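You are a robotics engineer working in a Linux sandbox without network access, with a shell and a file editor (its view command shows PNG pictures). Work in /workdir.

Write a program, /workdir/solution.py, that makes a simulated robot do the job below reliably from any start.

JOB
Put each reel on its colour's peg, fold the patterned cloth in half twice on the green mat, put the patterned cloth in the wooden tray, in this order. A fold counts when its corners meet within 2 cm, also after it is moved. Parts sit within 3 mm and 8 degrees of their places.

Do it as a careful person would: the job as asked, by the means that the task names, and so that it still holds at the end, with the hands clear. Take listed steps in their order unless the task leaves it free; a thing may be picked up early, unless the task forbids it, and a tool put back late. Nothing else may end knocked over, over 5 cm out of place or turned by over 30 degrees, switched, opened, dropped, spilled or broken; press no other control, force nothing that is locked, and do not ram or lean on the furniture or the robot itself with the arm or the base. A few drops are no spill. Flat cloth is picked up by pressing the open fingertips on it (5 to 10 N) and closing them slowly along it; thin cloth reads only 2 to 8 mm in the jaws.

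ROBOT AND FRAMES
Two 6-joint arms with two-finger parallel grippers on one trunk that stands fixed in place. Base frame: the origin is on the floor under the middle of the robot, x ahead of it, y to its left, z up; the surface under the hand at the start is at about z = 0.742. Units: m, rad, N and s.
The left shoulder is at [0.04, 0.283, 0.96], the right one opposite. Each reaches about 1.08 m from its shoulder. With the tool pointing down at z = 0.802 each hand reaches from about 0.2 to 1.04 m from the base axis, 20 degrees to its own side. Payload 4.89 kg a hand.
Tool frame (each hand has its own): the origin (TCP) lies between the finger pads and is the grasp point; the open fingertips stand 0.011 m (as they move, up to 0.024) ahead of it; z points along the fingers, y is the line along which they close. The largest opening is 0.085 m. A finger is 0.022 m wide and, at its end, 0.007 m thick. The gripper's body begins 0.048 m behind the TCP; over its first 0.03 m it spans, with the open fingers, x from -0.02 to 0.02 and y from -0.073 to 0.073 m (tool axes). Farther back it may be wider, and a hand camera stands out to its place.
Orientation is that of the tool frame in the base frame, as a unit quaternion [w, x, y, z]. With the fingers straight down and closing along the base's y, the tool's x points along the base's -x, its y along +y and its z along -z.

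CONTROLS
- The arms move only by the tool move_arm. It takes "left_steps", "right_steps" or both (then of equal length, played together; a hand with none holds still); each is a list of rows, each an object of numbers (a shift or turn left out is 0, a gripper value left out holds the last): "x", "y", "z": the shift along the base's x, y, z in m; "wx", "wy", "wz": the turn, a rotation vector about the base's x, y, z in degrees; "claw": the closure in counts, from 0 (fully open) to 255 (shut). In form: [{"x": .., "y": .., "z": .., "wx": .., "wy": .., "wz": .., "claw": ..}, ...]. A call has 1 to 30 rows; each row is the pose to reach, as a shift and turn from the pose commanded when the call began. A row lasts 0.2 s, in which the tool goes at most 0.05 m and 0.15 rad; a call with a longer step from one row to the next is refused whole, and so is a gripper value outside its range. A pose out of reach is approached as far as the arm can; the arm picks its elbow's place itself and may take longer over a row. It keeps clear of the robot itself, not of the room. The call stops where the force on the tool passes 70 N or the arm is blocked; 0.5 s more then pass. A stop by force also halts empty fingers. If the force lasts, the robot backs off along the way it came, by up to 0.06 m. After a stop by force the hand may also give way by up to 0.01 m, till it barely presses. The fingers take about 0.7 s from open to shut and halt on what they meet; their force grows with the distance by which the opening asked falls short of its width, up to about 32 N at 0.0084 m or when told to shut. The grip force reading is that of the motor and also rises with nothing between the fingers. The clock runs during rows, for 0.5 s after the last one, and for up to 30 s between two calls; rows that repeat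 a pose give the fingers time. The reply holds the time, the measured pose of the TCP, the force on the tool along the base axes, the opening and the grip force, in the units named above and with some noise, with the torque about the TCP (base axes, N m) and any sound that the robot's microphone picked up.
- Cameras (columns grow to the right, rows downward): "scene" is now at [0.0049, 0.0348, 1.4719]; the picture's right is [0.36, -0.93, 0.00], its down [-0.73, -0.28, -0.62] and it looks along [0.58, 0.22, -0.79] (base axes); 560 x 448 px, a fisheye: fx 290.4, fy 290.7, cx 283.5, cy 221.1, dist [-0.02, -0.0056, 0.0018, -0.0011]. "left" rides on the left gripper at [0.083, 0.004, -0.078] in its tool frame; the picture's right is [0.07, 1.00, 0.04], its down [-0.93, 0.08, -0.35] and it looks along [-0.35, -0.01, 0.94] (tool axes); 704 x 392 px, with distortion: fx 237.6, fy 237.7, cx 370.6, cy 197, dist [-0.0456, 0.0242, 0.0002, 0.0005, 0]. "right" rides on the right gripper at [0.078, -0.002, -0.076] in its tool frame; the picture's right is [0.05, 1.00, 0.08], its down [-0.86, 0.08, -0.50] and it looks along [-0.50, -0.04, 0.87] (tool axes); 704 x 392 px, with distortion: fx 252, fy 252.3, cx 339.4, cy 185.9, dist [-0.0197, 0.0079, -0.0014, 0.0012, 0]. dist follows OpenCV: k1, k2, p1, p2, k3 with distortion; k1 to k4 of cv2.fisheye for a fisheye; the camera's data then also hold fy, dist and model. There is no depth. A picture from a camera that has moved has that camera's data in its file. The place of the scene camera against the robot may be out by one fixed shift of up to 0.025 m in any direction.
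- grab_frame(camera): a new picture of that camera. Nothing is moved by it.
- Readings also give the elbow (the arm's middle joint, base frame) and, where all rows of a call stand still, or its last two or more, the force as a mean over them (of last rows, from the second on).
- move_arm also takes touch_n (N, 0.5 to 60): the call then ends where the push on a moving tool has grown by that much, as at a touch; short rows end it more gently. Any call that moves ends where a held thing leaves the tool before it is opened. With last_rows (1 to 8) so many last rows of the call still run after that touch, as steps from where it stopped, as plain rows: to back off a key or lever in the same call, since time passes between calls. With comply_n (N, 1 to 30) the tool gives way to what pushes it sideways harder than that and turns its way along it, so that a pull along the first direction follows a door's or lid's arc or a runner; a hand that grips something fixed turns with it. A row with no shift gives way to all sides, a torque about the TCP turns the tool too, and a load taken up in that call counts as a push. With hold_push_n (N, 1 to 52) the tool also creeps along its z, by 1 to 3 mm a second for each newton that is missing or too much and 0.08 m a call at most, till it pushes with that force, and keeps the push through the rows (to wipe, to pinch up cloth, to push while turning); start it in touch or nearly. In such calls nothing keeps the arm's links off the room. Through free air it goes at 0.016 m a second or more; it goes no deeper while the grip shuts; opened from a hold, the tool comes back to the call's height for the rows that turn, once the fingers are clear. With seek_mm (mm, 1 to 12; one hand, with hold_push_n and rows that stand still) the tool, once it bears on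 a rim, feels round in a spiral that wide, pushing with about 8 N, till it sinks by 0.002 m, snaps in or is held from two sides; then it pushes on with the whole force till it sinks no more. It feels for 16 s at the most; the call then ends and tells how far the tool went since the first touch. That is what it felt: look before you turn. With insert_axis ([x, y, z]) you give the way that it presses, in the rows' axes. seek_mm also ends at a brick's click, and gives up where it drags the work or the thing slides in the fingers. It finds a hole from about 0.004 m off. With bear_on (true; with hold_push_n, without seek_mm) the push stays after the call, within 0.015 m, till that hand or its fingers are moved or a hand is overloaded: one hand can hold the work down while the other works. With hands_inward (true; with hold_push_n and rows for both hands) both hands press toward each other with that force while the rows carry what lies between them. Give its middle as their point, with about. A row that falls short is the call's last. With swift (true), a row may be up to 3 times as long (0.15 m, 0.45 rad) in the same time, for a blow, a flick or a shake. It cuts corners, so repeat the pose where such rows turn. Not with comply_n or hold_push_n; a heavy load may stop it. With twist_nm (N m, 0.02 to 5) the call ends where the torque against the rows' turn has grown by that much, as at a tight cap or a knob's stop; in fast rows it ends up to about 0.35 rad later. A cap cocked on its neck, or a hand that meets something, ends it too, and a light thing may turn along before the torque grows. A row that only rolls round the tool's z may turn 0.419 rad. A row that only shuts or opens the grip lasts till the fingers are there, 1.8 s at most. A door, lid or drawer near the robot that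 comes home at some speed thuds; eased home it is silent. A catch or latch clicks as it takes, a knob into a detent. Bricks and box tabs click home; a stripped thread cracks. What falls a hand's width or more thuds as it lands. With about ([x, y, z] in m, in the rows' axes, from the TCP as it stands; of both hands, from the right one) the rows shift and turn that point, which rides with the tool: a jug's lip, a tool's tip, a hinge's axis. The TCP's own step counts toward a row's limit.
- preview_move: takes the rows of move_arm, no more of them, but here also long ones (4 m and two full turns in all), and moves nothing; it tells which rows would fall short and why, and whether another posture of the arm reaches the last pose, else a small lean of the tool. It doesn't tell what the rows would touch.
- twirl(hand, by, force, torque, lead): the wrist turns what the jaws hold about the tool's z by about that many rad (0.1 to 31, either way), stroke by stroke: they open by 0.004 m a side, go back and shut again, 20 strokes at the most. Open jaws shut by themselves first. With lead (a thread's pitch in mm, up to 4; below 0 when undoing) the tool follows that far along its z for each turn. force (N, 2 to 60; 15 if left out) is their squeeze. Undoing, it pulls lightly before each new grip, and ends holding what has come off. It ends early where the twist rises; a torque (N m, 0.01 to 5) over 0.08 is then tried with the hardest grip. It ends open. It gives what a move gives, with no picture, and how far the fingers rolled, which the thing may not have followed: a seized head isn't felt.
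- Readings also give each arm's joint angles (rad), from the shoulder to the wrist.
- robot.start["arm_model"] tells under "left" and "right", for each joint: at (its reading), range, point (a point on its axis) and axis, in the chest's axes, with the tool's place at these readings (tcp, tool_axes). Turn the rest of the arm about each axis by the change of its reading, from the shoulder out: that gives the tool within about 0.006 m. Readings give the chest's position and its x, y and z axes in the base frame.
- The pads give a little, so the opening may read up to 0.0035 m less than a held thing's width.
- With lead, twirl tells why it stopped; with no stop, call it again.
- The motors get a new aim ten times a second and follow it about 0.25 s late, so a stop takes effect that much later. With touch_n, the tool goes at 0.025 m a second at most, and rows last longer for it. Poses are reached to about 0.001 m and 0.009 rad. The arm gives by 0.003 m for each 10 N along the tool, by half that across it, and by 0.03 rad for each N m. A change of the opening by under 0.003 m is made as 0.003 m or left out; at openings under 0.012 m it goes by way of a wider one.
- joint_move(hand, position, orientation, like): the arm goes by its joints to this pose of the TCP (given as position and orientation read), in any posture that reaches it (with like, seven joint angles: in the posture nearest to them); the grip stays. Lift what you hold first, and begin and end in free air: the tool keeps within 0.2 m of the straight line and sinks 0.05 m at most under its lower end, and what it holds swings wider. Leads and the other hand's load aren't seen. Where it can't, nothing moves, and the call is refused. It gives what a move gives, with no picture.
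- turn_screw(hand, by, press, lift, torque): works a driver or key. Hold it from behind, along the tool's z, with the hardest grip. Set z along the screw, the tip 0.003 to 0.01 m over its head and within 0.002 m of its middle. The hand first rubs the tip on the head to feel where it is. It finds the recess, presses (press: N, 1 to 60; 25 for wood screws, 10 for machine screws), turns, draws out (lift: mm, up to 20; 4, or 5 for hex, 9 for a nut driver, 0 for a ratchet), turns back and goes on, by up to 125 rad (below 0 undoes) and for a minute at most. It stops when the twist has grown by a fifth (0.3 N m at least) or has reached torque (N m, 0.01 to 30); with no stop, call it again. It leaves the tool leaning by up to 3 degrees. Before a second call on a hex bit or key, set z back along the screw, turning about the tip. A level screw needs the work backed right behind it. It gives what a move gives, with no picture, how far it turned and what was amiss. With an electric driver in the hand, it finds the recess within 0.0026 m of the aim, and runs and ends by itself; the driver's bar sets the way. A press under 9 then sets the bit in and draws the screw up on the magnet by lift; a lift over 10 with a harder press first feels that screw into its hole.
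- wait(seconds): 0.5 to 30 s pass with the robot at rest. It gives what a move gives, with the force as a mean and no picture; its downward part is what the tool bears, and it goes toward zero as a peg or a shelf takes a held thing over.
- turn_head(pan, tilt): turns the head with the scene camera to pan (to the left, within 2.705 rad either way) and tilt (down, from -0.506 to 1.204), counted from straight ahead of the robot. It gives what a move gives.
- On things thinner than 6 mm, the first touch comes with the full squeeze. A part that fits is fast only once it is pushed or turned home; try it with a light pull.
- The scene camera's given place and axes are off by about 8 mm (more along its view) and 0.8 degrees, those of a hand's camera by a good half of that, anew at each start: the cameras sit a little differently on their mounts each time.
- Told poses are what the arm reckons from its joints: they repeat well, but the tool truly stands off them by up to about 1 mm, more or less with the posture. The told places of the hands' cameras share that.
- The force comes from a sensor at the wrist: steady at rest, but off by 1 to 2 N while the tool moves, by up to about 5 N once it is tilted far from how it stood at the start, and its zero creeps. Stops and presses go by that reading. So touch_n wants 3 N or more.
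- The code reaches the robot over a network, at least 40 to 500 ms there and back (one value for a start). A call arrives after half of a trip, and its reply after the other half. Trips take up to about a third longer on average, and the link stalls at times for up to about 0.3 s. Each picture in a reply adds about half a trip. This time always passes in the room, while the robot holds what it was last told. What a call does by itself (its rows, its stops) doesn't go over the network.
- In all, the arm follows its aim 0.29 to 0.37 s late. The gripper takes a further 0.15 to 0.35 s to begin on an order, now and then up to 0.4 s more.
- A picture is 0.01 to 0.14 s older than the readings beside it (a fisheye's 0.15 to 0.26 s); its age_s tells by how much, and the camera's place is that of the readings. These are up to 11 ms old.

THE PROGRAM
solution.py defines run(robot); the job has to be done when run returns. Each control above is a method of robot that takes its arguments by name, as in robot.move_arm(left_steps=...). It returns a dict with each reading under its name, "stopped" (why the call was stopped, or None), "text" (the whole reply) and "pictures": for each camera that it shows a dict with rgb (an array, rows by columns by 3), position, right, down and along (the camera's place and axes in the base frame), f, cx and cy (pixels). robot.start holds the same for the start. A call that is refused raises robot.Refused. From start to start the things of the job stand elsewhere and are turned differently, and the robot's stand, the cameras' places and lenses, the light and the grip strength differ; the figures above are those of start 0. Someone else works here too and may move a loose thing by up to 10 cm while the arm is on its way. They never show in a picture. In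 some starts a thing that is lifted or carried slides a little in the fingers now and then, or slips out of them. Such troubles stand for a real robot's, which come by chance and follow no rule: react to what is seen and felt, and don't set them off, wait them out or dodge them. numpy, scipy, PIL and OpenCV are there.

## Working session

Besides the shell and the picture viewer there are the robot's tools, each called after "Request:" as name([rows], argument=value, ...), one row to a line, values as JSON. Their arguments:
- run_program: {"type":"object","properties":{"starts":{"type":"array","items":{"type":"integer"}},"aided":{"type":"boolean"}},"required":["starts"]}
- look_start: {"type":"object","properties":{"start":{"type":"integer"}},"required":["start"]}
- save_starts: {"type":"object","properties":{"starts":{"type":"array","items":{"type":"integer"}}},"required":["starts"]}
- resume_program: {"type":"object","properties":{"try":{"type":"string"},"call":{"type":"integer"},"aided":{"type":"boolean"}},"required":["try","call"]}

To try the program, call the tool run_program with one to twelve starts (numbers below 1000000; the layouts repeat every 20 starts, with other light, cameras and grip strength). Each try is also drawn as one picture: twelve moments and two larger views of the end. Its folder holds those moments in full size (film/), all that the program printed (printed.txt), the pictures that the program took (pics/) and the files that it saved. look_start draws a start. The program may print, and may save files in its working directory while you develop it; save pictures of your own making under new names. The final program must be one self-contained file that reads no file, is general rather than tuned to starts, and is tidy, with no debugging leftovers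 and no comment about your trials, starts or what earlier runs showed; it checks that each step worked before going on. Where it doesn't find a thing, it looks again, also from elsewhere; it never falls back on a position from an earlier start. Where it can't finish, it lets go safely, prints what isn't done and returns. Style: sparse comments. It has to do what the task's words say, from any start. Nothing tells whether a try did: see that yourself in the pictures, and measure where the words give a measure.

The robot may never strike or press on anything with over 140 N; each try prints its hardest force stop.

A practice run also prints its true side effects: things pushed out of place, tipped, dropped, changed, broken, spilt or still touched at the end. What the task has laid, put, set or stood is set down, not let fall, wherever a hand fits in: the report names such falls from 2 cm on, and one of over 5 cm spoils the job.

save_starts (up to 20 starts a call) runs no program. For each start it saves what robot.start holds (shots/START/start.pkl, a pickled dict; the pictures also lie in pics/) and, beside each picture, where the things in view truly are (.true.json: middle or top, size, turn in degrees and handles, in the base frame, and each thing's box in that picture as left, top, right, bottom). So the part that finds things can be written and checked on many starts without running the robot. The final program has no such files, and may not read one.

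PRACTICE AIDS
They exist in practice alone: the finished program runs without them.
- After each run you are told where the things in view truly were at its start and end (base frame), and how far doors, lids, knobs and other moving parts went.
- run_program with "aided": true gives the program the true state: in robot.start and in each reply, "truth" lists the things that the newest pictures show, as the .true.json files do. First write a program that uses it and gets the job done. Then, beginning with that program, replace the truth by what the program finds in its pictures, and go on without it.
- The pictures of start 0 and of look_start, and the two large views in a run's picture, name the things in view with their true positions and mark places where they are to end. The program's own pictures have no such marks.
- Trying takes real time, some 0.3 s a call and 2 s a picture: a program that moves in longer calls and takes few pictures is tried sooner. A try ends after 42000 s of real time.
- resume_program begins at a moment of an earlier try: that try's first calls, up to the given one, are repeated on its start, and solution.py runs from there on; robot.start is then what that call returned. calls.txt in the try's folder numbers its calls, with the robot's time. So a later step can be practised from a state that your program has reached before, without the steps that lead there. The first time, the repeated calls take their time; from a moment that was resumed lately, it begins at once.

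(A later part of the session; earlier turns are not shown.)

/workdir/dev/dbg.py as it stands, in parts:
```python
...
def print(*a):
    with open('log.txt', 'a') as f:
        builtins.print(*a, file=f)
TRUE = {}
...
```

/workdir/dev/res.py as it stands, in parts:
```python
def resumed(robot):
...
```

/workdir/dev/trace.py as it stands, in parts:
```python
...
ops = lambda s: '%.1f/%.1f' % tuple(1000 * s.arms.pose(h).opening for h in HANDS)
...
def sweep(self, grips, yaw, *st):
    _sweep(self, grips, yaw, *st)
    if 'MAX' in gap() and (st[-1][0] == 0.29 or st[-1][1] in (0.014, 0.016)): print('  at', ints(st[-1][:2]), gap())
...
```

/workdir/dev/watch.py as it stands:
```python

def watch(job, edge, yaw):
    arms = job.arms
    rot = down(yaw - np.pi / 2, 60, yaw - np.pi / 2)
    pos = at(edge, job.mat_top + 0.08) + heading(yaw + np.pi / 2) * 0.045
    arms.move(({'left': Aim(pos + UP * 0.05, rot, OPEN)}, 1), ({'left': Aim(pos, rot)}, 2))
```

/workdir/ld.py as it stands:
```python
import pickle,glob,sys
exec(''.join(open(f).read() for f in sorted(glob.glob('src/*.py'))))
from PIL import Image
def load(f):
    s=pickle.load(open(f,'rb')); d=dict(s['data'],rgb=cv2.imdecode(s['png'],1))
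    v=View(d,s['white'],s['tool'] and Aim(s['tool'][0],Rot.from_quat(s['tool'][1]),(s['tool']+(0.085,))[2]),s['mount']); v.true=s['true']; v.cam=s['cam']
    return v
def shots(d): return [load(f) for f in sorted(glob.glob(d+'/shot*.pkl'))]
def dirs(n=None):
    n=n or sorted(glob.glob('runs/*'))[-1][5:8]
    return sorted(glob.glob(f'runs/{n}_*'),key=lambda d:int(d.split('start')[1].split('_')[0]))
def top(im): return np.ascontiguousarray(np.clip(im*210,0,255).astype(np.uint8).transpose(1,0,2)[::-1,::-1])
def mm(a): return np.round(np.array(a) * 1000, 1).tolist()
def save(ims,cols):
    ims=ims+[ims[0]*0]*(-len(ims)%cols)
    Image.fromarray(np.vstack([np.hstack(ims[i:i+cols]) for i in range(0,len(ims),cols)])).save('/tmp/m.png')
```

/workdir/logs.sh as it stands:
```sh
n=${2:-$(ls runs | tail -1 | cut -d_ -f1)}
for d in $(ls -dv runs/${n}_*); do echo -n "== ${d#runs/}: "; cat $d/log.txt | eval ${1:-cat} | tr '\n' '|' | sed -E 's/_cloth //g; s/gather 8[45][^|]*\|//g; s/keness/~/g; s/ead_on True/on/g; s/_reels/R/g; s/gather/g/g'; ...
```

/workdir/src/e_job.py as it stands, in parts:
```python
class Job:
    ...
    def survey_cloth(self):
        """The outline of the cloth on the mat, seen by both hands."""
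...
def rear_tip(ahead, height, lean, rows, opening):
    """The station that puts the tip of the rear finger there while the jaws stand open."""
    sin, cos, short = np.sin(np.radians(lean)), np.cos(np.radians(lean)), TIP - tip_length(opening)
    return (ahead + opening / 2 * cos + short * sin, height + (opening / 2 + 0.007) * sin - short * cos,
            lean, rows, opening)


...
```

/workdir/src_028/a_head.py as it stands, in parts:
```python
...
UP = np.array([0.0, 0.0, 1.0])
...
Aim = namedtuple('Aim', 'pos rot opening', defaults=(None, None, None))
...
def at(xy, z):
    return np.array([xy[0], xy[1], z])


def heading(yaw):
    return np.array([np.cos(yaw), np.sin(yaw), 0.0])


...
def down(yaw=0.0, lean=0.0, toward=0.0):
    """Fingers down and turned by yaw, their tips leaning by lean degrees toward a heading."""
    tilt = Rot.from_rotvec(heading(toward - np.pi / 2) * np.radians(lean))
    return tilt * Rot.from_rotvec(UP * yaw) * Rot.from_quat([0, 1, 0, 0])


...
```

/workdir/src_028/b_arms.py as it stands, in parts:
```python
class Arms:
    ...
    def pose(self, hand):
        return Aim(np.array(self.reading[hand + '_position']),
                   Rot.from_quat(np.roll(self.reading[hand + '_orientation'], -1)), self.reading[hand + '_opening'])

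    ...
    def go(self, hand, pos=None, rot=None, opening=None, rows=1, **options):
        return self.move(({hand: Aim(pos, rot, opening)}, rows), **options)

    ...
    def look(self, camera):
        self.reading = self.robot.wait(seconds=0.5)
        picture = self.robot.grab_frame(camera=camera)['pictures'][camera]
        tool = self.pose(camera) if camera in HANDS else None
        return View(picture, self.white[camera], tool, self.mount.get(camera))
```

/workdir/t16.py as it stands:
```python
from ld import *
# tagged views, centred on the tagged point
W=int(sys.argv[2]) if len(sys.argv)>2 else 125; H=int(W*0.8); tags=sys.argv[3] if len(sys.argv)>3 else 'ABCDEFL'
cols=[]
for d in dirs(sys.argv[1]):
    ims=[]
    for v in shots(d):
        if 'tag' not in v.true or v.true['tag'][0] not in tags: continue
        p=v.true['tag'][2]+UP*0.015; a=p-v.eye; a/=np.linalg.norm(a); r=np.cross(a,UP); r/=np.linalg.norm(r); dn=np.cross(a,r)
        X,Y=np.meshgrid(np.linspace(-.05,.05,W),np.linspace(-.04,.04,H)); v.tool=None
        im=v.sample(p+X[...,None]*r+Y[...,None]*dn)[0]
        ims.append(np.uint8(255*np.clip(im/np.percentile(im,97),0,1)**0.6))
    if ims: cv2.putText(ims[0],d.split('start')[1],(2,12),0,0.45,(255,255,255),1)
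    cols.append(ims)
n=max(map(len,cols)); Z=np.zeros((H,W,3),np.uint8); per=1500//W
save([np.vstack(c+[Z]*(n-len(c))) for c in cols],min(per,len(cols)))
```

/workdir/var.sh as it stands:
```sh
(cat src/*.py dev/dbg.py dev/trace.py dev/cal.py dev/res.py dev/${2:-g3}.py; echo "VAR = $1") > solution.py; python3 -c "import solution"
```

Request:
run_program(starts=[1007,1016,1100,1103,1104,1118,1201,1202,1205,1208,1212,1214], aided=true)

```text
start 1007: the program ran to its end; ended at 332 s after 197 calls; force stops 0; side effects: none; picture: runs/055_start1007/film.png
truly, at the start (base frame, m): blue thread reel middle [0.631, -0.308, 0.76], turned 126.0 degrees; yellow thread reel middle [0.63, -0.049, 0.76], turned 78.0 degrees; red thread reel middle [0.637, -0.209, 0.76], turned -101.0 degrees; patterned cloth middle [0.782, 0.22, 0.741], its own corners [[0.969, 0.049, 0.741], [0.956, 0.405, 0.741], [0.596, 0.393, 0.741], [0.61, 0.034, 0.741]], 100% lying open; green mat top [0.759, 0.205, 0.74], turned 90.0 degrees; order tray top [0.805, -0.187, 0.743], turned -86.0 degrees; wooden tray middle [0.805, -0.187, 0.753], turned -86.0 degrees; reel holder middle [0.56, -0.179, 0.76], turned -80.0 degrees
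truly, at the end (base frame, m): blue thread reel middle [0.631, -0.308, 0.76], turned 126.0 degrees; yellow thread reel middle [0.63, -0.049, 0.76], turned 78.0 degrees; red thread reel middle [0.637, -0.209, 0.76], turned -101.0 degrees; patterned cloth middle [0.681, 0.159, 0.749], its own corners [[0.75, 0.236, 0.745], [0.749, 0.248, 0.743], [0.776, 0.138, 0.741], [0.787, 0.19, 0.745]], 22% lying open; green mat top [0.759, 0.205, 0.74], turned 90.0 degrees; order tray top [0.805, -0.187, 0.743], turned -86.0 degrees; wooden tray middle [0.805, -0.187, 0.753], turned -86.0 degrees; reel holder middle [0.56, -0.179, 0.76], turned -80.0 degrees; teal t-shirt middle [0.749, 0.669, 0.764], its own corners (two of the hem, then the upper outer ends) [[0.766, 0.661, 0.74], [0.732, 0.719, 0.74], [0.711, 0.756, 0.744], [0.814, 0.596, 0.739]], the middle of its top edge [0.748, 0.784, 0.74], 24% lying open

start 1016: the program ran to its end; ended at 431 s after 197 calls; force stops 0; side effects: none; picture: runs/055_start1016/film.png
truly, at the start (base frame, m): blue thread reel middle [0.678, -0.112, 0.76], turned -13.0 degrees; yellow thread reel middle [0.694, -0.024, 0.76], turned -53.0 degrees; red thread reel middle [0.661, -0.283, 0.76], turned 4.0 degrees; patterned cloth middle [0.76, 0.255, 0.741], its own corners [[0.955, 0.092, 0.741], [0.925, 0.448, 0.741], [0.566, 0.419, 0.741], [0.596, 0.061, 0.741]], 100% lying open; green mat top [0.762, 0.237, 0.741], turned 95.0 degrees; order tray top [0.858, -0.146, 0.744], turned -81.0 degrees; reel holder middle [0.606, -0.164, 0.76], turned -70.0 degrees; wooden tray middle [0.858, -0.146, 0.754], turned -81.0 degrees
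truly, at the end (base frame, m): blue thread reel middle [0.678, -0.112, 0.76], turned -13.0 degrees; yellow thread reel middle [0.694, -0.024, 0.76], turned -53.0 degrees; red thread reel middle [0.661, -0.283, 0.76], turned 4.0 degrees; patterned cloth middle [0.655, 0.15, 0.744], its own corners [[0.759, 0.203, 0.741], [0.703, 0.252, 0.741], [0.705, 0.257, 0.741], [0.748, 0.18, 0.741]], 23% lying open; green mat top [0.762, 0.237, 0.741], turned 95.0 degrees; order tray top [0.858, -0.146, 0.744], turned -81.0 degrees; spray bottle middle [0.911, 0.675, 0.873], turned 131.0 degrees; reel holder middle [0.606, -0.164, 0.76], turned -70.0 degrees; wooden tray middle [0.858, -0.146, 0.754], turned -81.0 degrees; teal t-shirt middle [0.709, 0.698, 0.764], its own corners (two of the hem, then the upper outer ends) [[0.727, 0.692, 0.74], [0.688, 0.747, 0.74], [0.663, 0.781, 0.744], [0.781, 0.631, 0.739]], the middle of its top edge [0.698, 0.812, 0.74], 24% lying open

start 1100: the program ran to its end; ended at 403 s after 197 calls; force stops 0; side effects: none; picture: runs/055_start1100/film.png
truly, at the start (base frame, m): blue thread reel middle [0.511, -0.238, 0.764], turned 43.0 degrees; yellow thread reel middle [0.513, -0.086, 0.764], turned -180.0 degrees; red thread reel middle [0.533, -0.286, 0.764], turned -100.0 degrees; patterned cloth middle [0.649, 0.188, 0.745], its own corners [[0.844, 0.025, 0.744], [0.814, 0.38, 0.744], [0.455, 0.352, 0.744], [0.485, -0.006, 0.744]], 100% lying open; green mat top [0.665, 0.164, 0.744], turned 87.0 degrees; order tray top [0.73, -0.232, 0.748], turned -92.0 degrees; wooden tray middle [0.73, -0.232, 0.758], turned -92.0 degrees; reel holder middle [0.453, -0.223, 0.764], turned -96.0 degrees
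truly, at the end (base frame, m): blue thread reel middle [0.511, -0.238, 0.764], turned 43.0 degrees; yellow thread reel middle [0.513, -0.086, 0.764], turned -180.0 degrees; red thread reel middle [0.533, -0.286, 0.764], turned -100.0 degrees; patterned cloth middle [0.601, 0.165, 0.747], its own corners [[0.689, 0.234, 0.745], [0.697, 0.23, 0.745], [0.702, 0.222, 0.745], [0.688, 0.227, 0.745]], 21% lying open; green mat top [0.665, 0.164, 0.744], turned 87.0 degrees; order tray top [0.73, -0.232, 0.748], turned -92.0 degrees; wooden tray middle [0.73, -0.232, 0.758], turned -92.0 degrees; teal t-shirt middle [0.673, 0.628, 0.768], its own corners (two of the hem, then the upper outer ends) [[0.69, 0.619, 0.743], [0.659, 0.679, 0.744], [0.639, 0.716, 0.748], [0.736, 0.552, 0.743]], the middle of its top edge [0.678, 0.743, 0.744], 24% lying open; reel holder middle [0.453, -0.223, 0.764], turned -96.0 degrees

start 1103: the program ran to its end; ended at 480 s after 197 calls; force stops 0; side effects: none; picture: runs/055_start1103/film.png
truly, at the start (base frame, m): blue thread reel middle [0.664, -0.271, 0.755], turned 95.0 degrees; yellow thread reel middle [0.63, -0.125, 0.755], turned -1.0 degrees; red thread reel middle [0.651, -0.188, 0.755], turned 104.0 degrees; patterned cloth middle [0.785, 0.15, 0.736], its own corners [[0.971, -0.022, 0.735], [0.96, 0.334, 0.735], [0.6, 0.324, 0.735], [0.612, -0.036, 0.735]], 100% lying open; green mat top [0.765, 0.145, 0.735], turned 92.0 degrees; order tray top [0.861, -0.249, 0.738], turned -99.0 degrees; reel holder middle [0.59, -0.267, 0.755], turned -78.0 degrees; wooden tray middle [0.861, -0.249, 0.748], turned -99.0 degrees
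truly, at the end (base frame, m): blue thread reel middle [0.664, -0.271, 0.755], turned 95.0 degrees; yellow thread reel middle [0.63, -0.125, 0.755], turned -1.0 degrees; red thread reel middle [0.651, -0.188, 0.755], turned 104.0 degrees; patterned cloth middle [0.69, 0.129, 0.738], its own corners [[0.779, 0.203, 0.738], [0.776, 0.204, 0.735], [0.785, 0.201, 0.736], [0.771, 0.204, 0.736]], 21% lying open; green mat top [0.765, 0.145, 0.735], turned 92.0 degrees; order tray top [0.861, -0.249, 0.738], turned -99.0 degrees; wooden tray middle [0.861, -0.249, 0.748], turned -99.0 degrees; glue bottle middle [1.026, 0.523, 0.82], turned -136.0 degrees; teal t-shirt middle [0.734, 0.608, 0.759], its own corners (two of the hem, then the upper outer ends) [[0.752, 0.601, 0.734], [0.715, 0.658, 0.734], [0.692, 0.693, 0.738], [0.803, 0.538, 0.734]], the middle of its top edge [0.728, 0.723, 0.734], 24% lying open; reel holder middle [0.59, -0.267, 0.755], turned -78.0 degrees

start 1104: the program ran to its end; ended at 422 s after 197 calls; force stops 0; side effects: none; picture: runs/055_start1104/film.png
truly, at the start (base frame, m): blue thread reel middle [0.48, -0.326, 0.756], turned -170.0 degrees; yellow thread reel middle [0.597, -0.225, 0.756], turned 92.0 degrees; red thread reel middle [0.514, -0.054, 0.756], turned -139.0 degrees; patterned cloth middle [0.686, 0.193, 0.739], its own corners [[0.883, 0.033, 0.738], [0.849, 0.388, 0.738], [0.49, 0.355, 0.738], [0.524, -0.003, 0.738]], 100% lying open; green mat top [0.709, 0.191, 0.738], turned 87.0 degrees; order tray top [0.77, -0.222, 0.741], turned -100.0 degrees; reel holder middle [0.485, -0.194, 0.756], turned -87.0 degrees; wooden tray middle [0.77, -0.222, 0.752], turned -100.0 degrees
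truly, at the end (base frame, m): blue thread reel middle [0.48, -0.326, 0.756], turned -170.0 degrees; yellow thread reel middle [0.597, -0.225, 0.756], turned 92.0 degrees; red thread reel middle [0.514, -0.054, 0.756], turned -139.0 degrees; patterned cloth middle [0.641, 0.2, 0.74], its own corners [[0.731, 0.27, 0.739], [0.737, 0.267, 0.738], [0.742, 0.266, 0.739], [0.729, 0.266, 0.739]], 23% lying open; green mat top [0.709, 0.191, 0.738], turned 87.0 degrees; order tray top [0.77, -0.222, 0.741], turned -100.0 degrees; wooden tray middle [0.77, -0.222, 0.752], turned -100.0 degrees; spray bottle middle [0.951, 0.601, 0.871], turned 45.0 degrees; teal t-shirt middle [0.72, 0.655, 0.762], its own corners (two of the hem, then the upper outer ends) [[0.737, 0.647, 0.737], [0.706, 0.707, 0.737], [0.686, 0.744, 0.741], [0.782, 0.579, 0.737]], the middle of its top edge [0.725, 0.77, 0.737], 24% lying open; reel holder middle [0.485, -0.194, 0.756], turned -87.0 degrees

start 1118: the program ran to its end; ended at 442 s after 209 calls; force stops 0; side effects: none; picture: runs/055_start1118/film.png
truly, at the start (base frame, m): blue thread reel middle [0.624, -0.299, 0.762], turned 177.0 degrees; yellow thread reel middle [0.695, -0.226, 0.762], turned 150.0 degrees; red thread reel middle [0.646, -0.027, 0.762], turned -31.0 degrees; patterned cloth middle [0.823, 0.25, 0.743], its own corners [[1.006, 0.075, 0.743], [1.0, 0.431, 0.743], [0.64, 0.426, 0.743], [0.647, 0.066, 0.743]], 100% lying open; green mat top [0.82, 0.226, 0.743], turned 91.0 degrees; order tray top [0.895, -0.16, 0.746], turned -78.0 degrees; reel holder middle [0.631, -0.169, 0.762], turned -88.0 degrees; wooden tray middle [0.895, -0.16, 0.756], turned -78.0 degrees
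truly, at the end (base frame, m): blue thread reel middle [0.624, -0.299, 0.762], turned 177.0 degrees; yellow thread reel middle [0.695, -0.226, 0.762], turned 150.0 degrees; red thread reel middle [0.646, -0.027, 0.762], turned -31.0 degrees; patterned cloth middle [0.689, 0.115, 0.746], its own corners [[0.765, 0.194, 0.744], [0.767, 0.191, 0.743], [0.781, 0.188, 0.743], [0.774, 0.184, 0.744]], 21% lying open; green mat top [0.82, 0.226, 0.743], turned 91.0 degrees; order tray top [0.895, -0.16, 0.746], turned -78.0 degrees; reel holder middle [0.631, -0.169, 0.762], turned -88.0 degrees; glue bottle middle [0.981, 0.641, 0.828], turned 102.0 degrees; wooden tray middle [0.895, -0.16, 0.756], turned -78.0 degrees; teal t-shirt middle [0.798, 0.69, 0.766], its own corners (two of the hem, then the upper outer ends) [[0.815, 0.682, 0.742], [0.78, 0.74, 0.742], [0.758, 0.776, 0.746], [0.865, 0.618, 0.741]], the middle of its top edge [0.794, 0.804, 0.742], 24% lying open

start 1201: the program ran to its end; ended at 354 s after 197 calls; force stops 0; side effects: none; picture: runs/055_start1201/film.png
truly, at the start (base frame, m): blue thread reel middle [0.503, -0.255, 0.756], turned -80.0 degrees; yellow thread reel middle [0.604, -0.213, 0.756], turned 123.0 degrees; red thread reel middle [0.538, -0.109, 0.756], turned -39.0 degrees; patterned cloth middle [0.608, 0.254, 0.739], its own corners [[0.822, 0.116, 0.738], [0.748, 0.465, 0.738], [0.395, 0.392, 0.738], [0.47, 0.041, 0.738]], 100% lying open; green mat top [0.623, 0.28, 0.738], turned 95.0 degrees; order tray top [0.765, -0.091, 0.741], turned -77.0 degrees; wooden tray middle [0.765, -0.091, 0.751], turned -77.0 degrees; reel holder middle [0.468, -0.113, 0.756], turned -94.0 degrees
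truly, at the end (base frame, m): blue thread reel middle [0.503, -0.255, 0.756], turned -80.0 degrees; yellow thread reel middle [0.604, -0.213, 0.756], turned 123.0 degrees; red thread reel middle [0.538, -0.109, 0.756], turned -39.0 degrees; patterned cloth middle [0.593, 0.245, 0.747], its own corners [[0.682, 0.306, 0.755], [0.639, 0.347, 0.738], [0.676, 0.233, 0.738], [0.708, 0.258, 0.754]], 23% lying open; green mat top [0.623, 0.28, 0.738], turned 95.0 degrees; order tray top [0.765, -0.091, 0.741], turned -77.0 degrees; wooden tray middle [0.765, -0.091, 0.751], turned -77.0 degrees; reel holder middle [0.468, -0.113, 0.756], turned -94.0 degrees; glue bottle middle [0.899, 0.632, 0.824], turned 101.0 degrees; teal t-shirt middle [0.567, 0.741, 0.762], its own corners (two of the hem, then the upper outer ends) [[0.586, 0.735, 0.737], [0.546, 0.79, 0.738], [0.521, 0.824, 0.742], [0.64, 0.675, 0.737]], the middle of its top edge [0.556, 0.856, 0.738], 24% lying open

start 1202: the program ran to its end; ended at 410 s after 197 calls; force stops 0; side effects: none; picture: runs/055_start1202/film.png
truly, at the start (base frame, m): blue thread reel middle [0.515, -0.459, 0.754], turned 160.0 degrees; yellow thread reel middle [0.506, -0.198, 0.754], turned -67.0 degrees; red thread reel middle [0.552, -0.338, 0.754], turned -175.0 degrees; patterned cloth middle [0.733, 0.011, 0.736], its own corners [[0.907, -0.173, 0.735], [0.92, 0.183, 0.735], [0.56, 0.198, 0.735], [0.547, -0.162, 0.735]], 100% lying open; green mat top [0.72, 0.036, 0.735], turned 85.0 degrees; order tray top [0.751, -0.361, 0.738], turned -94.0 degrees; wooden tray middle [0.751, -0.361, 0.749], turned -94.0 degrees; reel holder middle [0.49, -0.328, 0.754], turned -83.0 degrees
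truly, at the end (base frame, m): blue thread reel middle [0.515, -0.459, 0.754], turned 160.0 degrees; yellow thread reel middle [0.506, -0.198, 0.754], turned -67.0 degrees; red thread reel middle [0.552, -0.338, 0.754], turned -175.0 degrees; patterned cloth middle [0.658, 0.034, 0.738], its own corners [[0.754, 0.102, 0.737], [0.743, 0.111, 0.735], [0.748, 0.107, 0.736], [0.753, 0.097, 0.736]], 22% lying open; green mat top [0.72, 0.036, 0.735], turned 85.0 degrees; order tray top [0.751, -0.361, 0.738], turned -94.0 degrees; wooden tray middle [0.751, -0.361, 0.749], turned -94.0 degrees; spray bottle middle [0.964, 0.41, 0.868], turned -167.0 degrees; teal t-shirt middle [0.745, 0.499, 0.759], its own corners (two of the hem, then the upper outer ends) [[0.762, 0.49, 0.734], [0.733, 0.551, 0.735], [0.714, 0.589, 0.739], [0.805, 0.421, 0.734]], the middle of its top edge [0.754, 0.614, 0.735], 24% lying open; reel holder middle [0.49, -0.328, 0.754], turned -83.0 degrees

start 1205: the program ran to its end; ended at 334 s after 197 calls; force stops 0; side effects: none; picture: runs/055_start1205/film.png
truly, at the start (base frame, m): blue thread reel middle [0.62, -0.15, 0.769], turned -14.0 degrees; yellow thread reel middle [0.698, -0.206, 0.769], turned 22.0 degrees; red thread reel middle [0.672, -0.262, 0.769], turned -8.0 degrees; patterned cloth middle [0.833, 0.081, 0.749], its own corners [[1.003, -0.107, 0.748], [1.023, 0.249, 0.748], [0.663, 0.27, 0.748], [0.643, -0.089, 0.748]], 100% lying open; green mat top [0.814, 0.082, 0.748], turned 84.0 degrees; order tray top [0.868, -0.332, 0.751], turned -85.0 degrees; reel holder middle [0.58, -0.289, 0.769], turned -108.0 degrees; glue bottle middle [0.649, 0.53, 0.834], turned -61.0 degrees
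truly, at the end (base frame, m): blue thread reel middle [0.62, -0.15, 0.769], turned -14.0 degrees; yellow thread reel middle [0.698, -0.206, 0.769], turned 22.0 degrees; red thread reel middle [0.672, -0.262, 0.769], turned -8.0 degrees; patterned cloth middle [0.745, 0.085, 0.751], its own corners [[0.844, 0.144, 0.749], [0.839, 0.15, 0.748], [0.846, 0.148, 0.749], [0.854, 0.123, 0.749]], 23% lying open; green mat top [0.814, 0.082, 0.748], turned 84.0 degrees; order tray top [0.868, -0.332, 0.751], turned -85.0 degrees; wooden tray middle [0.868, -0.332, 0.762], turned -85.0 degrees; spray bottle middle [1.034, 0.508, 0.881], turned -169.0 degrees; glue bottle middle [0.649, 0.53, 0.834], turned -61.0 degrees; teal t-shirt middle [0.848, 0.545, 0.772], its own corners (two of the hem, then the upper outer ends) [[0.865, 0.536, 0.747], [0.836, 0.597, 0.747], [0.818, 0.635, 0.751], [0.906, 0.466, 0.747]], the middle of its top edge [0.858, 0.66, 0.748], 24% lying open; reel holder middle [0.58, -0.289, 0.769], turned -108.0 degrees

start 1208: the program ran to its end; ended at 465 s after 197 calls; force stops 0; side effects: none; picture: runs/055_start1208/film.png
truly, at the start (base frame, m): blue thread reel middle [0.624, -0.442, 0.766], turned -121.0 degrees; yellow thread reel middle [0.612, -0.255, 0.766], turned 4.0 degrees; red thread reel middle [0.575, -0.441, 0.766], turned -9.0 degrees; patterned cloth middle [0.689, 0.089, 0.746], its own corners [[0.873, -0.085, 0.746], [0.865, 0.272, 0.746], [0.505, 0.265, 0.746], [0.513, -0.095, 0.746]], 100% lying open; green mat top [0.679, 0.07, 0.746], turned 93.0 degrees; order tray top [0.793, -0.321, 0.748], turned -81.0 degrees; reel holder middle [0.516, -0.332, 0.766], turned -92.0 degrees;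 wooden tray middle [0.793, -0.321, 0.758], turned -81.0 degrees
truly, at the end (base frame, m): blue thread reel middle [0.624, -0.442, 0.766], turned -121.0 degrees; yellow thread reel middle [0.612, -0.255, 0.766], turned 4.0 degrees; red thread reel middle [0.575, -0.441, 0.766], turned -9.0 degrees; patterned cloth middle [0.618, 0.068, 0.748], its own corners [[0.7, 0.151, 0.748], [0.705, 0.139, 0.746], [0.712, 0.137, 0.746], [0.702, 0.147, 0.747]], 22% lying open; green mat top [0.679, 0.07, 0.746], turned 93.0 degrees; order tray top [0.793, -0.321, 0.748], turned -81.0 degrees; wooden tray middle [0.793, -0.321, 0.758], turned -81.0 degrees; reel holder middle [0.516, -0.332, 0.766], turned -92.0 degrees; teal t-shirt middle [0.642, 0.533, 0.769], its own corners (two of the hem, then the upper outer ends) [[0.66, 0.526, 0.745], [0.623, 0.583, 0.745], [0.599, 0.618, 0.749], [0.712, 0.464, 0.744]], the middle of its top edge [0.635, 0.648, 0.745], 24% lying open

start 1212: the program ran to its end; ended at 384 s after 197 calls; force stops 0; side effects: none; picture: runs/055_start1212/film.png
truly, at the start (base frame, m): blue thread reel middle [0.557, -0.378, 0.763], turned -26.0 degrees; yellow thread reel middle [0.588, -0.118, 0.763], turned 122.0 degrees; red thread reel middle [0.619, -0.188, 0.763], turned -146.0 degrees; patterned cloth middle [0.701, 0.127, 0.743], its own corners [[0.87, -0.063, 0.743], [0.893, 0.293, 0.743], [0.534, 0.318, 0.743], [0.51, -0.041, 0.743]], 100% lying open; green mat top [0.728, 0.125, 0.743], turned 85.0 degrees; order tray top [0.787, -0.276, 0.746], turned -102.0 degrees; wooden tray middle [0.787, -0.276, 0.755], turned -102.0 degrees; reel holder middle [0.506, -0.244, 0.763], turned -106.0 degrees
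truly, at the end (base frame, m): blue thread reel middle [0.557, -0.378, 0.763], turned -26.0 degrees; yellow thread reel middle [0.588, -0.118, 0.763], turned 122.0 degrees; red thread reel middle [0.619, -0.188, 0.763], turned -146.0 degrees; patterned cloth middle [0.671, 0.125, 0.746], its own corners [[0.76, 0.188, 0.744], [0.76, 0.198, 0.743], [0.769, 0.198, 0.743], [0.762, 0.184, 0.744]], 21% lying open; green mat top [0.728, 0.125, 0.743], turned 85.0 degrees; order tray top [0.787, -0.276, 0.746], turned -102.0 degrees; wooden tray middle [0.787, -0.276, 0.755], turned -102.0 degrees; spray bottle middle [0.978, 0.532, 0.876], turned 102.0 degrees; teal t-shirt middle [0.757, 0.588, 0.766], its own corners (two of the hem, then the upper outer ends) [[0.774, 0.579, 0.742], [0.745, 0.64, 0.742], [0.726, 0.678, 0.746], [0.816, 0.51, 0.742]], the middle of its top edge [0.766, 0.703, 0.742], 24% lying open; reel holder middle [0.506, -0.244, 0.763], turned -106.0 degrees; glue bottle middle [1.091, -0.118, 0.828], turned 82.0 degrees

start 1214: the program ran to its end; ended at 455 s after 197 calls; force stops 0; side effects: none; picture: runs/055_start1214/film.png
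truly, at the start (base frame, m): blue thread reel middle [0.665, -0.45, 0.759], turned 54.0 degrees; yellow thread reel middle [0.75, -0.246, 0.759], turned -2.0 degrees; red thread reel middle [0.747, -0.363, 0.759], turned -70.0 degrees; patterned cloth middle [0.871, 0.029, 0.739], its own corners [[1.057, -0.144, 0.739], [1.046, 0.213, 0.739], [0.686, 0.203, 0.739], [0.697, -0.157, 0.739]], 100% lying open; green mat top [0.845, 0.058, 0.738], turned 88.0 degrees; order tray top [0.964, -0.324, 0.741], turned -82.0 degrees; reel holder middle [0.648, -0.324, 0.759], turned -87.0 degrees
truly, at the end (base frame, m): blue thread reel middle [0.665, -0.45, 0.759], turned 54.0 degrees; yellow thread reel middle [0.75, -0.246, 0.759], turned -2.0 degrees; red thread reel middle [0.747, -0.363, 0.759], turned -70.0 degrees; patterned cloth middle [0.748, 0.053, 0.741], its own corners [[0.831, 0.132, 0.741], [0.836, 0.124, 0.739], [0.841, 0.126, 0.739], [0.837, 0.122, 0.739]], 22% lying open; green mat top [0.845, 0.058, 0.738], turned 88.0 degrees; order tray top [0.964, -0.324, 0.741], turned -82.0 degrees; spray bottle middle [1.039, 0.449, 0.871], turned -45.0 degrees; glue bottle middle [0.653, 0.46, 0.824], turned -117.0 degrees; wooden tray middle [0.964, -0.324, 0.75], turned -82.0 degrees; reel holder middle [0.648, -0.324, 0.759], turned -87.0 degrees; teal t-shirt middle [0.845, 0.522, 0.762], its own corners (two of the hem, then the upper outer ends) [[0.862, 0.514, 0.737], [0.829, 0.573, 0.738], [0.809, 0.61, 0.742], [0.909, 0.447, 0.737]], the middle of its top edge [0.847, 0.637, 0.738], 24% lying open
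```

```bash
cd /workdir && bash logs.sh "grep -vE 'keness 0.[89]|flat' | sed -E 's/ [01]\.[0-9][0-9] f1.*//'"; python3 t16.py 055
```

```text
== 055_start1007: g 1.6/2.1|361,178,357,175|B|178,357,182,354|178,341,183,303|180,336,180,314|C|177,338,180,313|183,338,194,258|189,336,185,274|A|187,335,185,275|178,305,179,225|g 1.6/2.9|173,188,178,142 0.89 [1,-12 38,-58 27,-110] MAX 113 top 42|
== 055_start1016: g 2.0/1.6|363,180,356,176|B|178,362,176,353|183,338,174,300|177,340,175,311|C|176,340,180,310|183,334,187,268|192,346,175,280|A|189,351,183,274|182,304,197,235|g 2.0/2.4|196,146,193,152 0.91 [56,-49 45,-72 2,5] MAX 88 top 16|
== 055_start1100: g 1.5/1.5|362,180,355,176|B|175,356,177,356|175,335,180,314|176,335,178,319|C|176,335,179,318|178,317,181,280|187,346,183,286|A|183,347,188,286|202,312,167,228|g 2.0/3.2|180,185,183,110 0.93 [-8,4 -9,-3 5,-8] MAX 17 top 17|
== 055_start1103: g 1.4/2.2|363,179,356,174|B|178,359,175,356|175,338,181,309|177,343,178,316|C|176,343,179,315|198,345,171,269|172,355,195,283|A|185,356,184,281|188,316,183,233|g 2.2/2.5|174,187,175,129 0.94 [3,-1 -5,0 9,-3] MAX 14 top 20|
== 055_start1104: g 2.1/1.5|360,180,356,179|B|175,357,177,357|177,332,178,309|174,332,178,319|C|173,331,179,320|188,317,175,268|182,343,177,299|A|185,340,175,302|177,287,175,247|g 1.5/2.4|181,176,176,139 0.94 [-6,3 -8,-1 5,-1] MAX 13 top 17|
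== 055_start1118: g 1.5/1.9|360,180,353,175|B|176,360,177,355|174,339,182,304|174,337,178,338|C|175,339,177,312|183,326,185,263|184,319,175,283|A|190,340,183,273|168,304,190,218|g 1.9/3.0|176,188,186,112 0.94 [-2,3 7,-7 14,-3] MAX 17 top 19|
== 055_start1201: g 1.6/1.6|363,178,355,174|B|173,359,180,357|171,337,183,313|171,339,178,316|C|172,339,178,317|179,331,187,267|156,342,215,275|A|179,342,187,274|195,291,176,238|g 1.6/2.4|202,172,171,153 0.87 [43,-41 69,-89 37,-114] MAX 119 top 25|
== 055_start1202: g 1.6/1.6|362,177,356,174|B|176,359,178,359|175,334,182,309|178,351,179,321|C|178,351,178,321|183,333,184,274|188,358,185,289|A|186,356,177,291|172,318,201,232|g 2.4/1.9|182,184,180,123 0.94 [11,-9 10,-14 5,-4] MAX 17 top 13|
== 055_start1205: g 1.7/1.7|362,179,356,175|B|178,359,181,357|179,337,180,311|178,338,178,316|C|178,338,178,316|182,331,188,272|192,341,179,280|A|190,339,179,284|194,309,179,235|g 1.7/2.4|179,184,177,139 0.94 [5,-6 15,-27 7,-2] MAX 30 top 16|
== 055_start1208: g 1.7/1.7|361,179,354,176|B|175,357,179,359|176,333,178,314|176,336,178,320|C|175,336,178,321|186,314,178,271|184,345,185,291|A|182,348,185,289|199,310,177,233|g 2.3/2.3|187,182,174,125 0.95 [-5,12 -3,8 7,-2] MAX 18 top 16|
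== 055_start1212: g 1.6/1.6|360,179,356,175|B|175,358,181,357|170,329,183,306|177,350,178,318|C|170,351,188,317|175,320,183,273|179,356,189,286|~ 0.71|A|177,354,189,287|168,303,194,237|g 1.9/3.2|182,172,175,122 0.94 [0,-10 2,-14 9,0] MAX 15 top 17|
== 055_start1214: g 1.7/1.7|360,177,353,172|B|175,357,180,356|177,334,177,304|174,335,179,313|C|172,335,180,313|177,319,186,269|174,335,184,297|A|172,333,184,297|175,284,178,250|g 2.0/2.0|181,181,173,133 0.95 [-5,8 1,-2 5,2] MAX 11 top 27|
```

View /tmp/m.png

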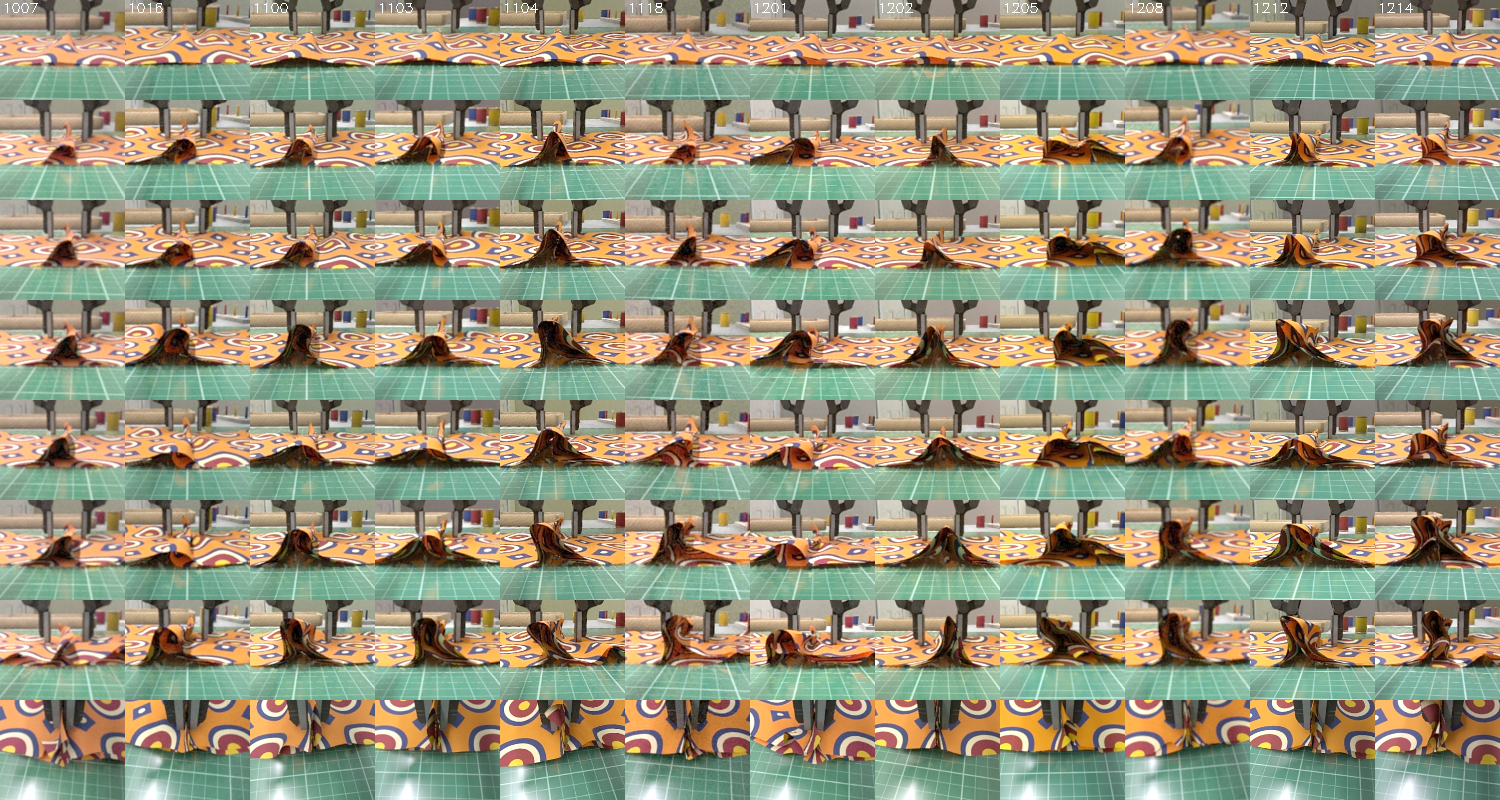

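```bash
cd /workdir && python3 t16.py 055 250 B
```

```text
(no output)
```

View /tmp/m.png

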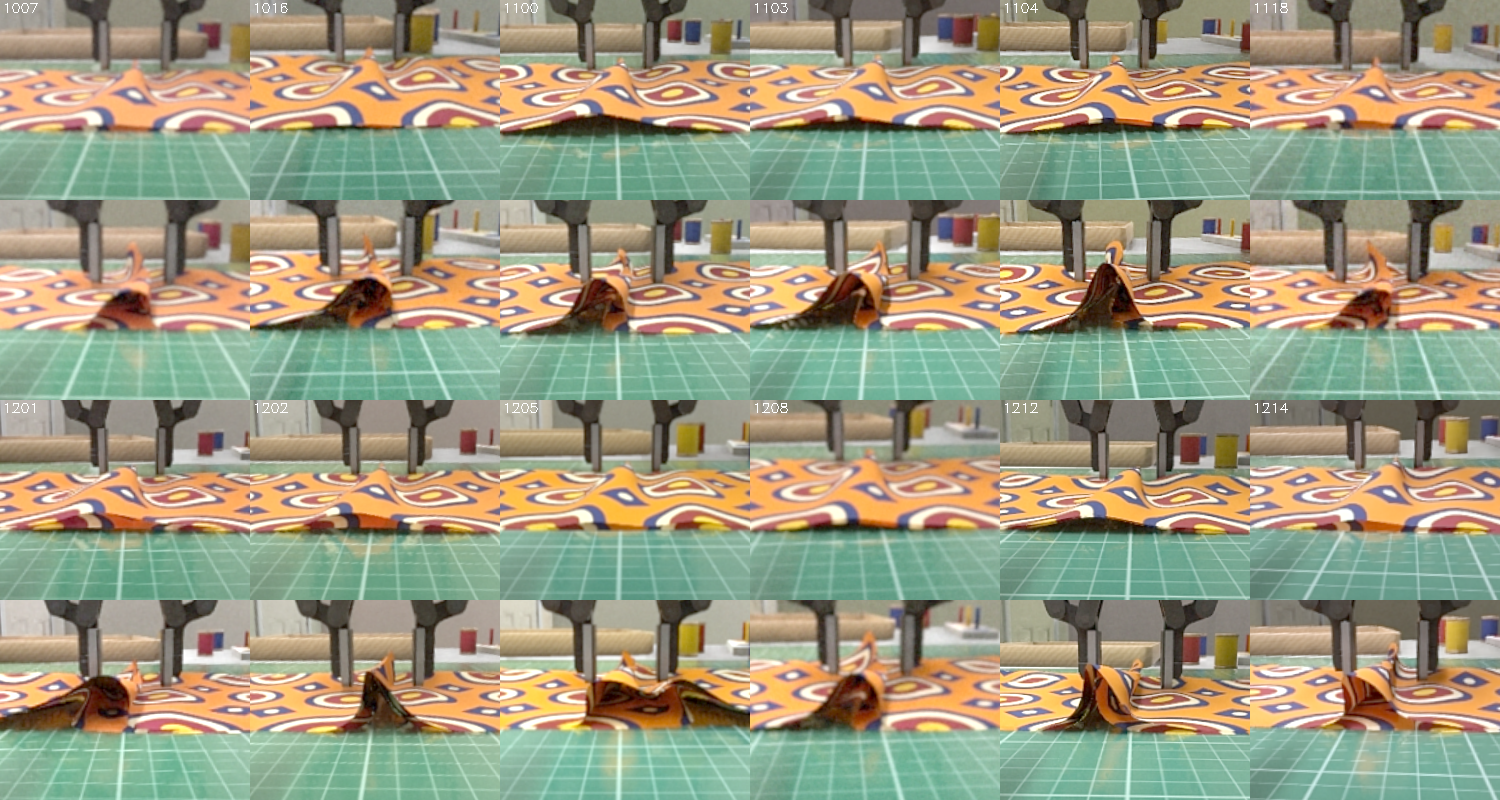

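```bash
cd /workdir && (cat dev/watch.py; cat <<'EOF'

def run(robot):
    job = resumed(robot); arms = job.arms
    try:
        for x, lean, way in VAR:
            cloth = job.survey_cloth(); yaw = cloth.yaw
            edge = cloth.middle['left'] + heading(yaw)[:2] * x
            watch(job, edge + heading(yaw + np.pi / 2)[:2] * 0.06, yaw)
            def see():
                TRUE['tag'] = ('A', 0, at(edge, job.mat_top)); arms.look('left'); del TRUE['tag']
            push = yaw - np.pi / 2
            g = {'right': Aim(at(edge, job.mat_top), down(yaw))}; wide = way[0][3]
            job.sweep(g, push, rear_tip(-0.01, 0.1, lean, 1, wide), rear_tip(-0.01, 0.008, lean, 3, wide))
            hover = arms.aim['right'].pos
            arms.go('right', hover - UP * 0.02, rows=8, touch_n=3)
            level = arms.pose('right').pos[2] - hover[2] + 0.008 - 0.0007
            for a, rise, rows, o in way:
                job.sweep(g, push, rear_tip(a, level + rise, lean, rows, o)); see(); print(arms.reading['right_wrist_force'][2])
            job.sweep(g, push, (a, 0.03, lean, 3)); see(); print('up', ops(job))
            job.sweep(g, push, (a, 0.008, lean, 3), (a, 0.008, lean, 3, 0.03), (a, 0.06, lean, 3)); see()
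    except Exception:
        import traceback; print([l.strip()[:90] for l in traceback.format_exc().split('\n') if l.strip()[:1] not in '~^F'][-3:])
EOF
) > dev/h5.py && bash var.sh "[(-0.1,3,((0.002,0,3,0.045),(0.012,0,3,0.025),(0.024,0,6,0))),(0.1,5,((0.012,0,5,0.06),(0.027,0.008,4,0.04),(0.036,0.006,8,0))),(0,12,((0.012,0,5,0.06),(0.027,0.008,4,0.04),(0.036,0.006,8,0)))]" h5
```

```text
(no output)
```

Request:
resume_program(try="039_start1011", call=149, aided=true)

```text
start 1011: the program ran to its end; ended at 361 s after 72 calls; force stops 0; side effects: none; picture: runs/056_start1011/film.png
truly, at the start (base frame, m): blue thread reel middle [0.537, -0.279, 0.761], turned 87.0 degrees; yellow thread reel middle [0.49, -0.426, 0.761], turned 171.0 degrees; red thread reel middle [0.517, -0.359, 0.761], turned -63.0 degrees; patterned cloth middle [0.656, 0.022, 0.743], its own corners [[0.828, -0.165, 0.742], [0.845, 0.191, 0.742], [0.485, 0.209, 0.742], [0.469, -0.15, 0.742]], 100% lying open; green mat top [0.664, 0.051, 0.742], turned 85.0 degrees; order tray top [0.7, -0.332, 0.745], turned -99.0 degrees; reel holder middle [0.437, -0.323, 0.761], turned -95.0 degrees; wooden tray middle [0.7, -0.332, 0.756], turned -99.0 degrees
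truly, at the end (base frame, m): blue thread reel middle [0.442, -0.265, 0.773], turned 141.0 degrees; yellow thread reel middle [0.436, -0.322, 0.773], turned -153.0 degrees; red thread reel middle [0.431, -0.38, 0.773], turned -14.0 degrees; patterned cloth middle [0.658, 0.058, 0.745], its own corners [[0.845, 0.116, 0.751], [0.507, 0.174, 0.742], [0.506, 0.173, 0.742], [0.842, 0.113, 0.75]], 47% lying open; green mat top [0.664, 0.051, 0.742], turned 85.0 degrees; order tray top [0.7, -0.332, 0.745], turned -99.0 degrees; teal t-shirt middle [0.693, 0.515, 0.766], its own corners (two of the hem, then the upper outer ends) [[0.71, 0.505, 0.741], [0.681, 0.566, 0.741], [0.663, 0.604, 0.745], [0.752, 0.436, 0.741]], the middle of its top edge [0.702, 0.629, 0.741], 24% lying open; spray bottle middle [0.97, 0.375, 0.875], turned 170.0 degrees; wooden tray middle [0.7, -0.332, 0.756], turned -99.0 degrees
```

```bash
cd /workdir && bash logs.sh; sed -i 's/^n=max(map(len,cols))/if len(cols)==1: cols=[[i] for i in cols[0]]\nn=max(map(len,cols))/' t16.py; python3 t16.py 056 300
```

```text
== 056_start1011: 170,356,181,357 0.97 f1 1,4 1,2|3.6|4.5|5.8|up 85.3/1.7|174,348,170,357 0.94 f1 -2,7 3,4|3.3|0.5|1.7|up 85.3/0.0|174,349,174,356 0.94 f1 1,5 3,3|3.5|0.7|4.7|up 85.3/1.7|
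```

View /tmp/m.png

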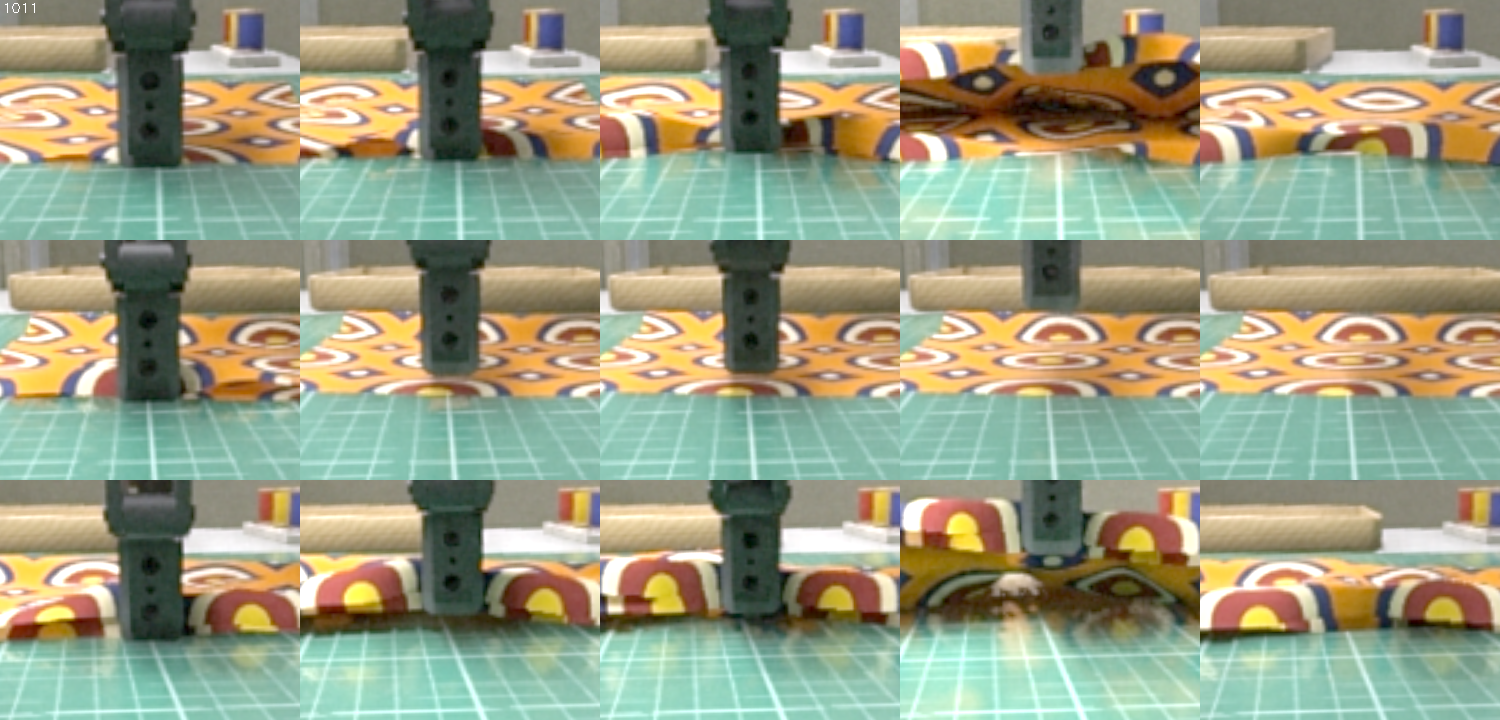

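```bash
cd /workdir && for r in 016 019; do grep -hE "^ +.*\]\[k\]|^ +st = " runs/${r}_start11/solution.py | cut -c1-420; for s in 11 31 51 71 91 111; do tail -1 runs/${r}_start$s/log.txt | cut -c1-70; done; done; for r in 021 023 024 028 039 042; do d=$(ls -d runs/${r}_* | head -1); echo "-- $r"; sed -n '/def fold_second/,/def turn_q/p' $d/solution.py | grep -E "gather|crease_grips" | cut -c9-130; done
```

```text
    return int(np.argmin(np.linalg.norm(np.array(VAR) - [p[c][k] for c in ('scene', 'left') for k in ('f', 'cx')], axis=1)))
    st = [(0.036, 0.012), (0.04, 0)]
    ][k]
f1 [-29, 104] [-35, 44] f2 [3, 2] [-3, -58] max 109
f1 [-52, 182] [-4, 163] f2 [7, 15] [55, -4] max 189
f1 [-3, 5] [-4, 2] f2 [2, 0] [1, -3] max 7
f1 [-41, 170] [-50, 58] f2 [-1, 1] [-10, -111] max 175
f1 [-25, 112] [-31, 47] f2 [-3, 7] [-9, -58] max 116
f1 [-3, 111] [-35, 72] f2 [6, -13] [-26, -52] max 124
    return int(np.argmin(np.linalg.norm(np.array(VAR) - [p[c][k] for c in ('scene', 'left') for k in ('f', 'cx')], axis=1)))
    st = [(0.036, 0.012), (0.04, 0)]
f1 [-13, 23] [-22, 22] f2 [8, 2] [-1, 1] max 31
f1 [6, -2] [-8, 4] f2 [-4, 13] [-18, 19] max 26
f1 [1, 2] [-7, 5] f2 [3, 1] [-5, 4] max 8
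f1 [-1, 6] [-5, 0] f2 [8, 7] [4, 1] max 10
f1 [0, 7] [-12, 7] f2 [2, 12] [-10, 12] max 21
f1 [-3, 10] [0, -3] f2 [0, 15] [3, 2] max 15
-- 021
-- 023
seed = self.crease_grips(cloth, (0.025, 0.045))['right']
self.gather({'right': seed}, [(0.036, 0.012), (0.04, 0.012)])
grips = {'left': self.crease_grips(self.survey_cloth(), (0.025, 0.045), 8)['left'], 'right': seed}
self.gather(grips, [(0.055, 0)])
ather', lambda s, r, *a: ops(s) + ' ' + gap())
 = self.crease_grips(cloth, (0.025, seed_in))['right']
.gather({'right': seed}, [(0.036, 0.012), (0.04, 0.012)])
s = self.crease_grips(c2, (0.025, right_in), 8 if right_in > 0.03 else 0)
.gather(grips, [(w, 0)])
-- 024
self.gather({'right': self.crease_grips(cloth, (0, 0.045))['right']}, [(0.036, 0.012), (0.04, 0.012)])
    self.gather({'right': self.crease_grips(cloth, (0, self.var[0]))['right']}, [(0.045, 0.012)], check=False)
grips = self.crease_grips(ridged, (0.025, 0.028), (0, 0.001), 4)
self.gather(grips, [(self.var[1], 0)])
-- 028
self.gather({'right': self.crease_grips(cloth, (0, 0.045))['right']}, [(0.036, 0.012), (0.04, 0.012)])
grips = self.crease_grips(ridged, (0.025, 0.028), (0.002, 0.002), 4)
self.gather(grips, [(0.06, 0)])
-- 039
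self.gather({'right': self.crease_grips(cloth, (0, 0.045))['right']}, [(0.036, 0.012), (0.04, 0.012)])
self.gather({'right': self.crease_grips(cloth, (0, 0.11))['right']}, [(0.045, 0.012)], check=False)
grips = self.crease_grips(ridged, (0.025, 0.028), (0.002, 0.002), 4)
self.gather(grips, [(0.06, 0)])
-- 042
    self.gather({'right': self.crease_grips(cloth, (0, inset))['right']}, [(opening, 0.012)], check)
grips = self.crease_grips(ridged, (0.025, 0.028), (0.002, 0.002), 4)
self.gather(grips, [(0.05, 0)])
```

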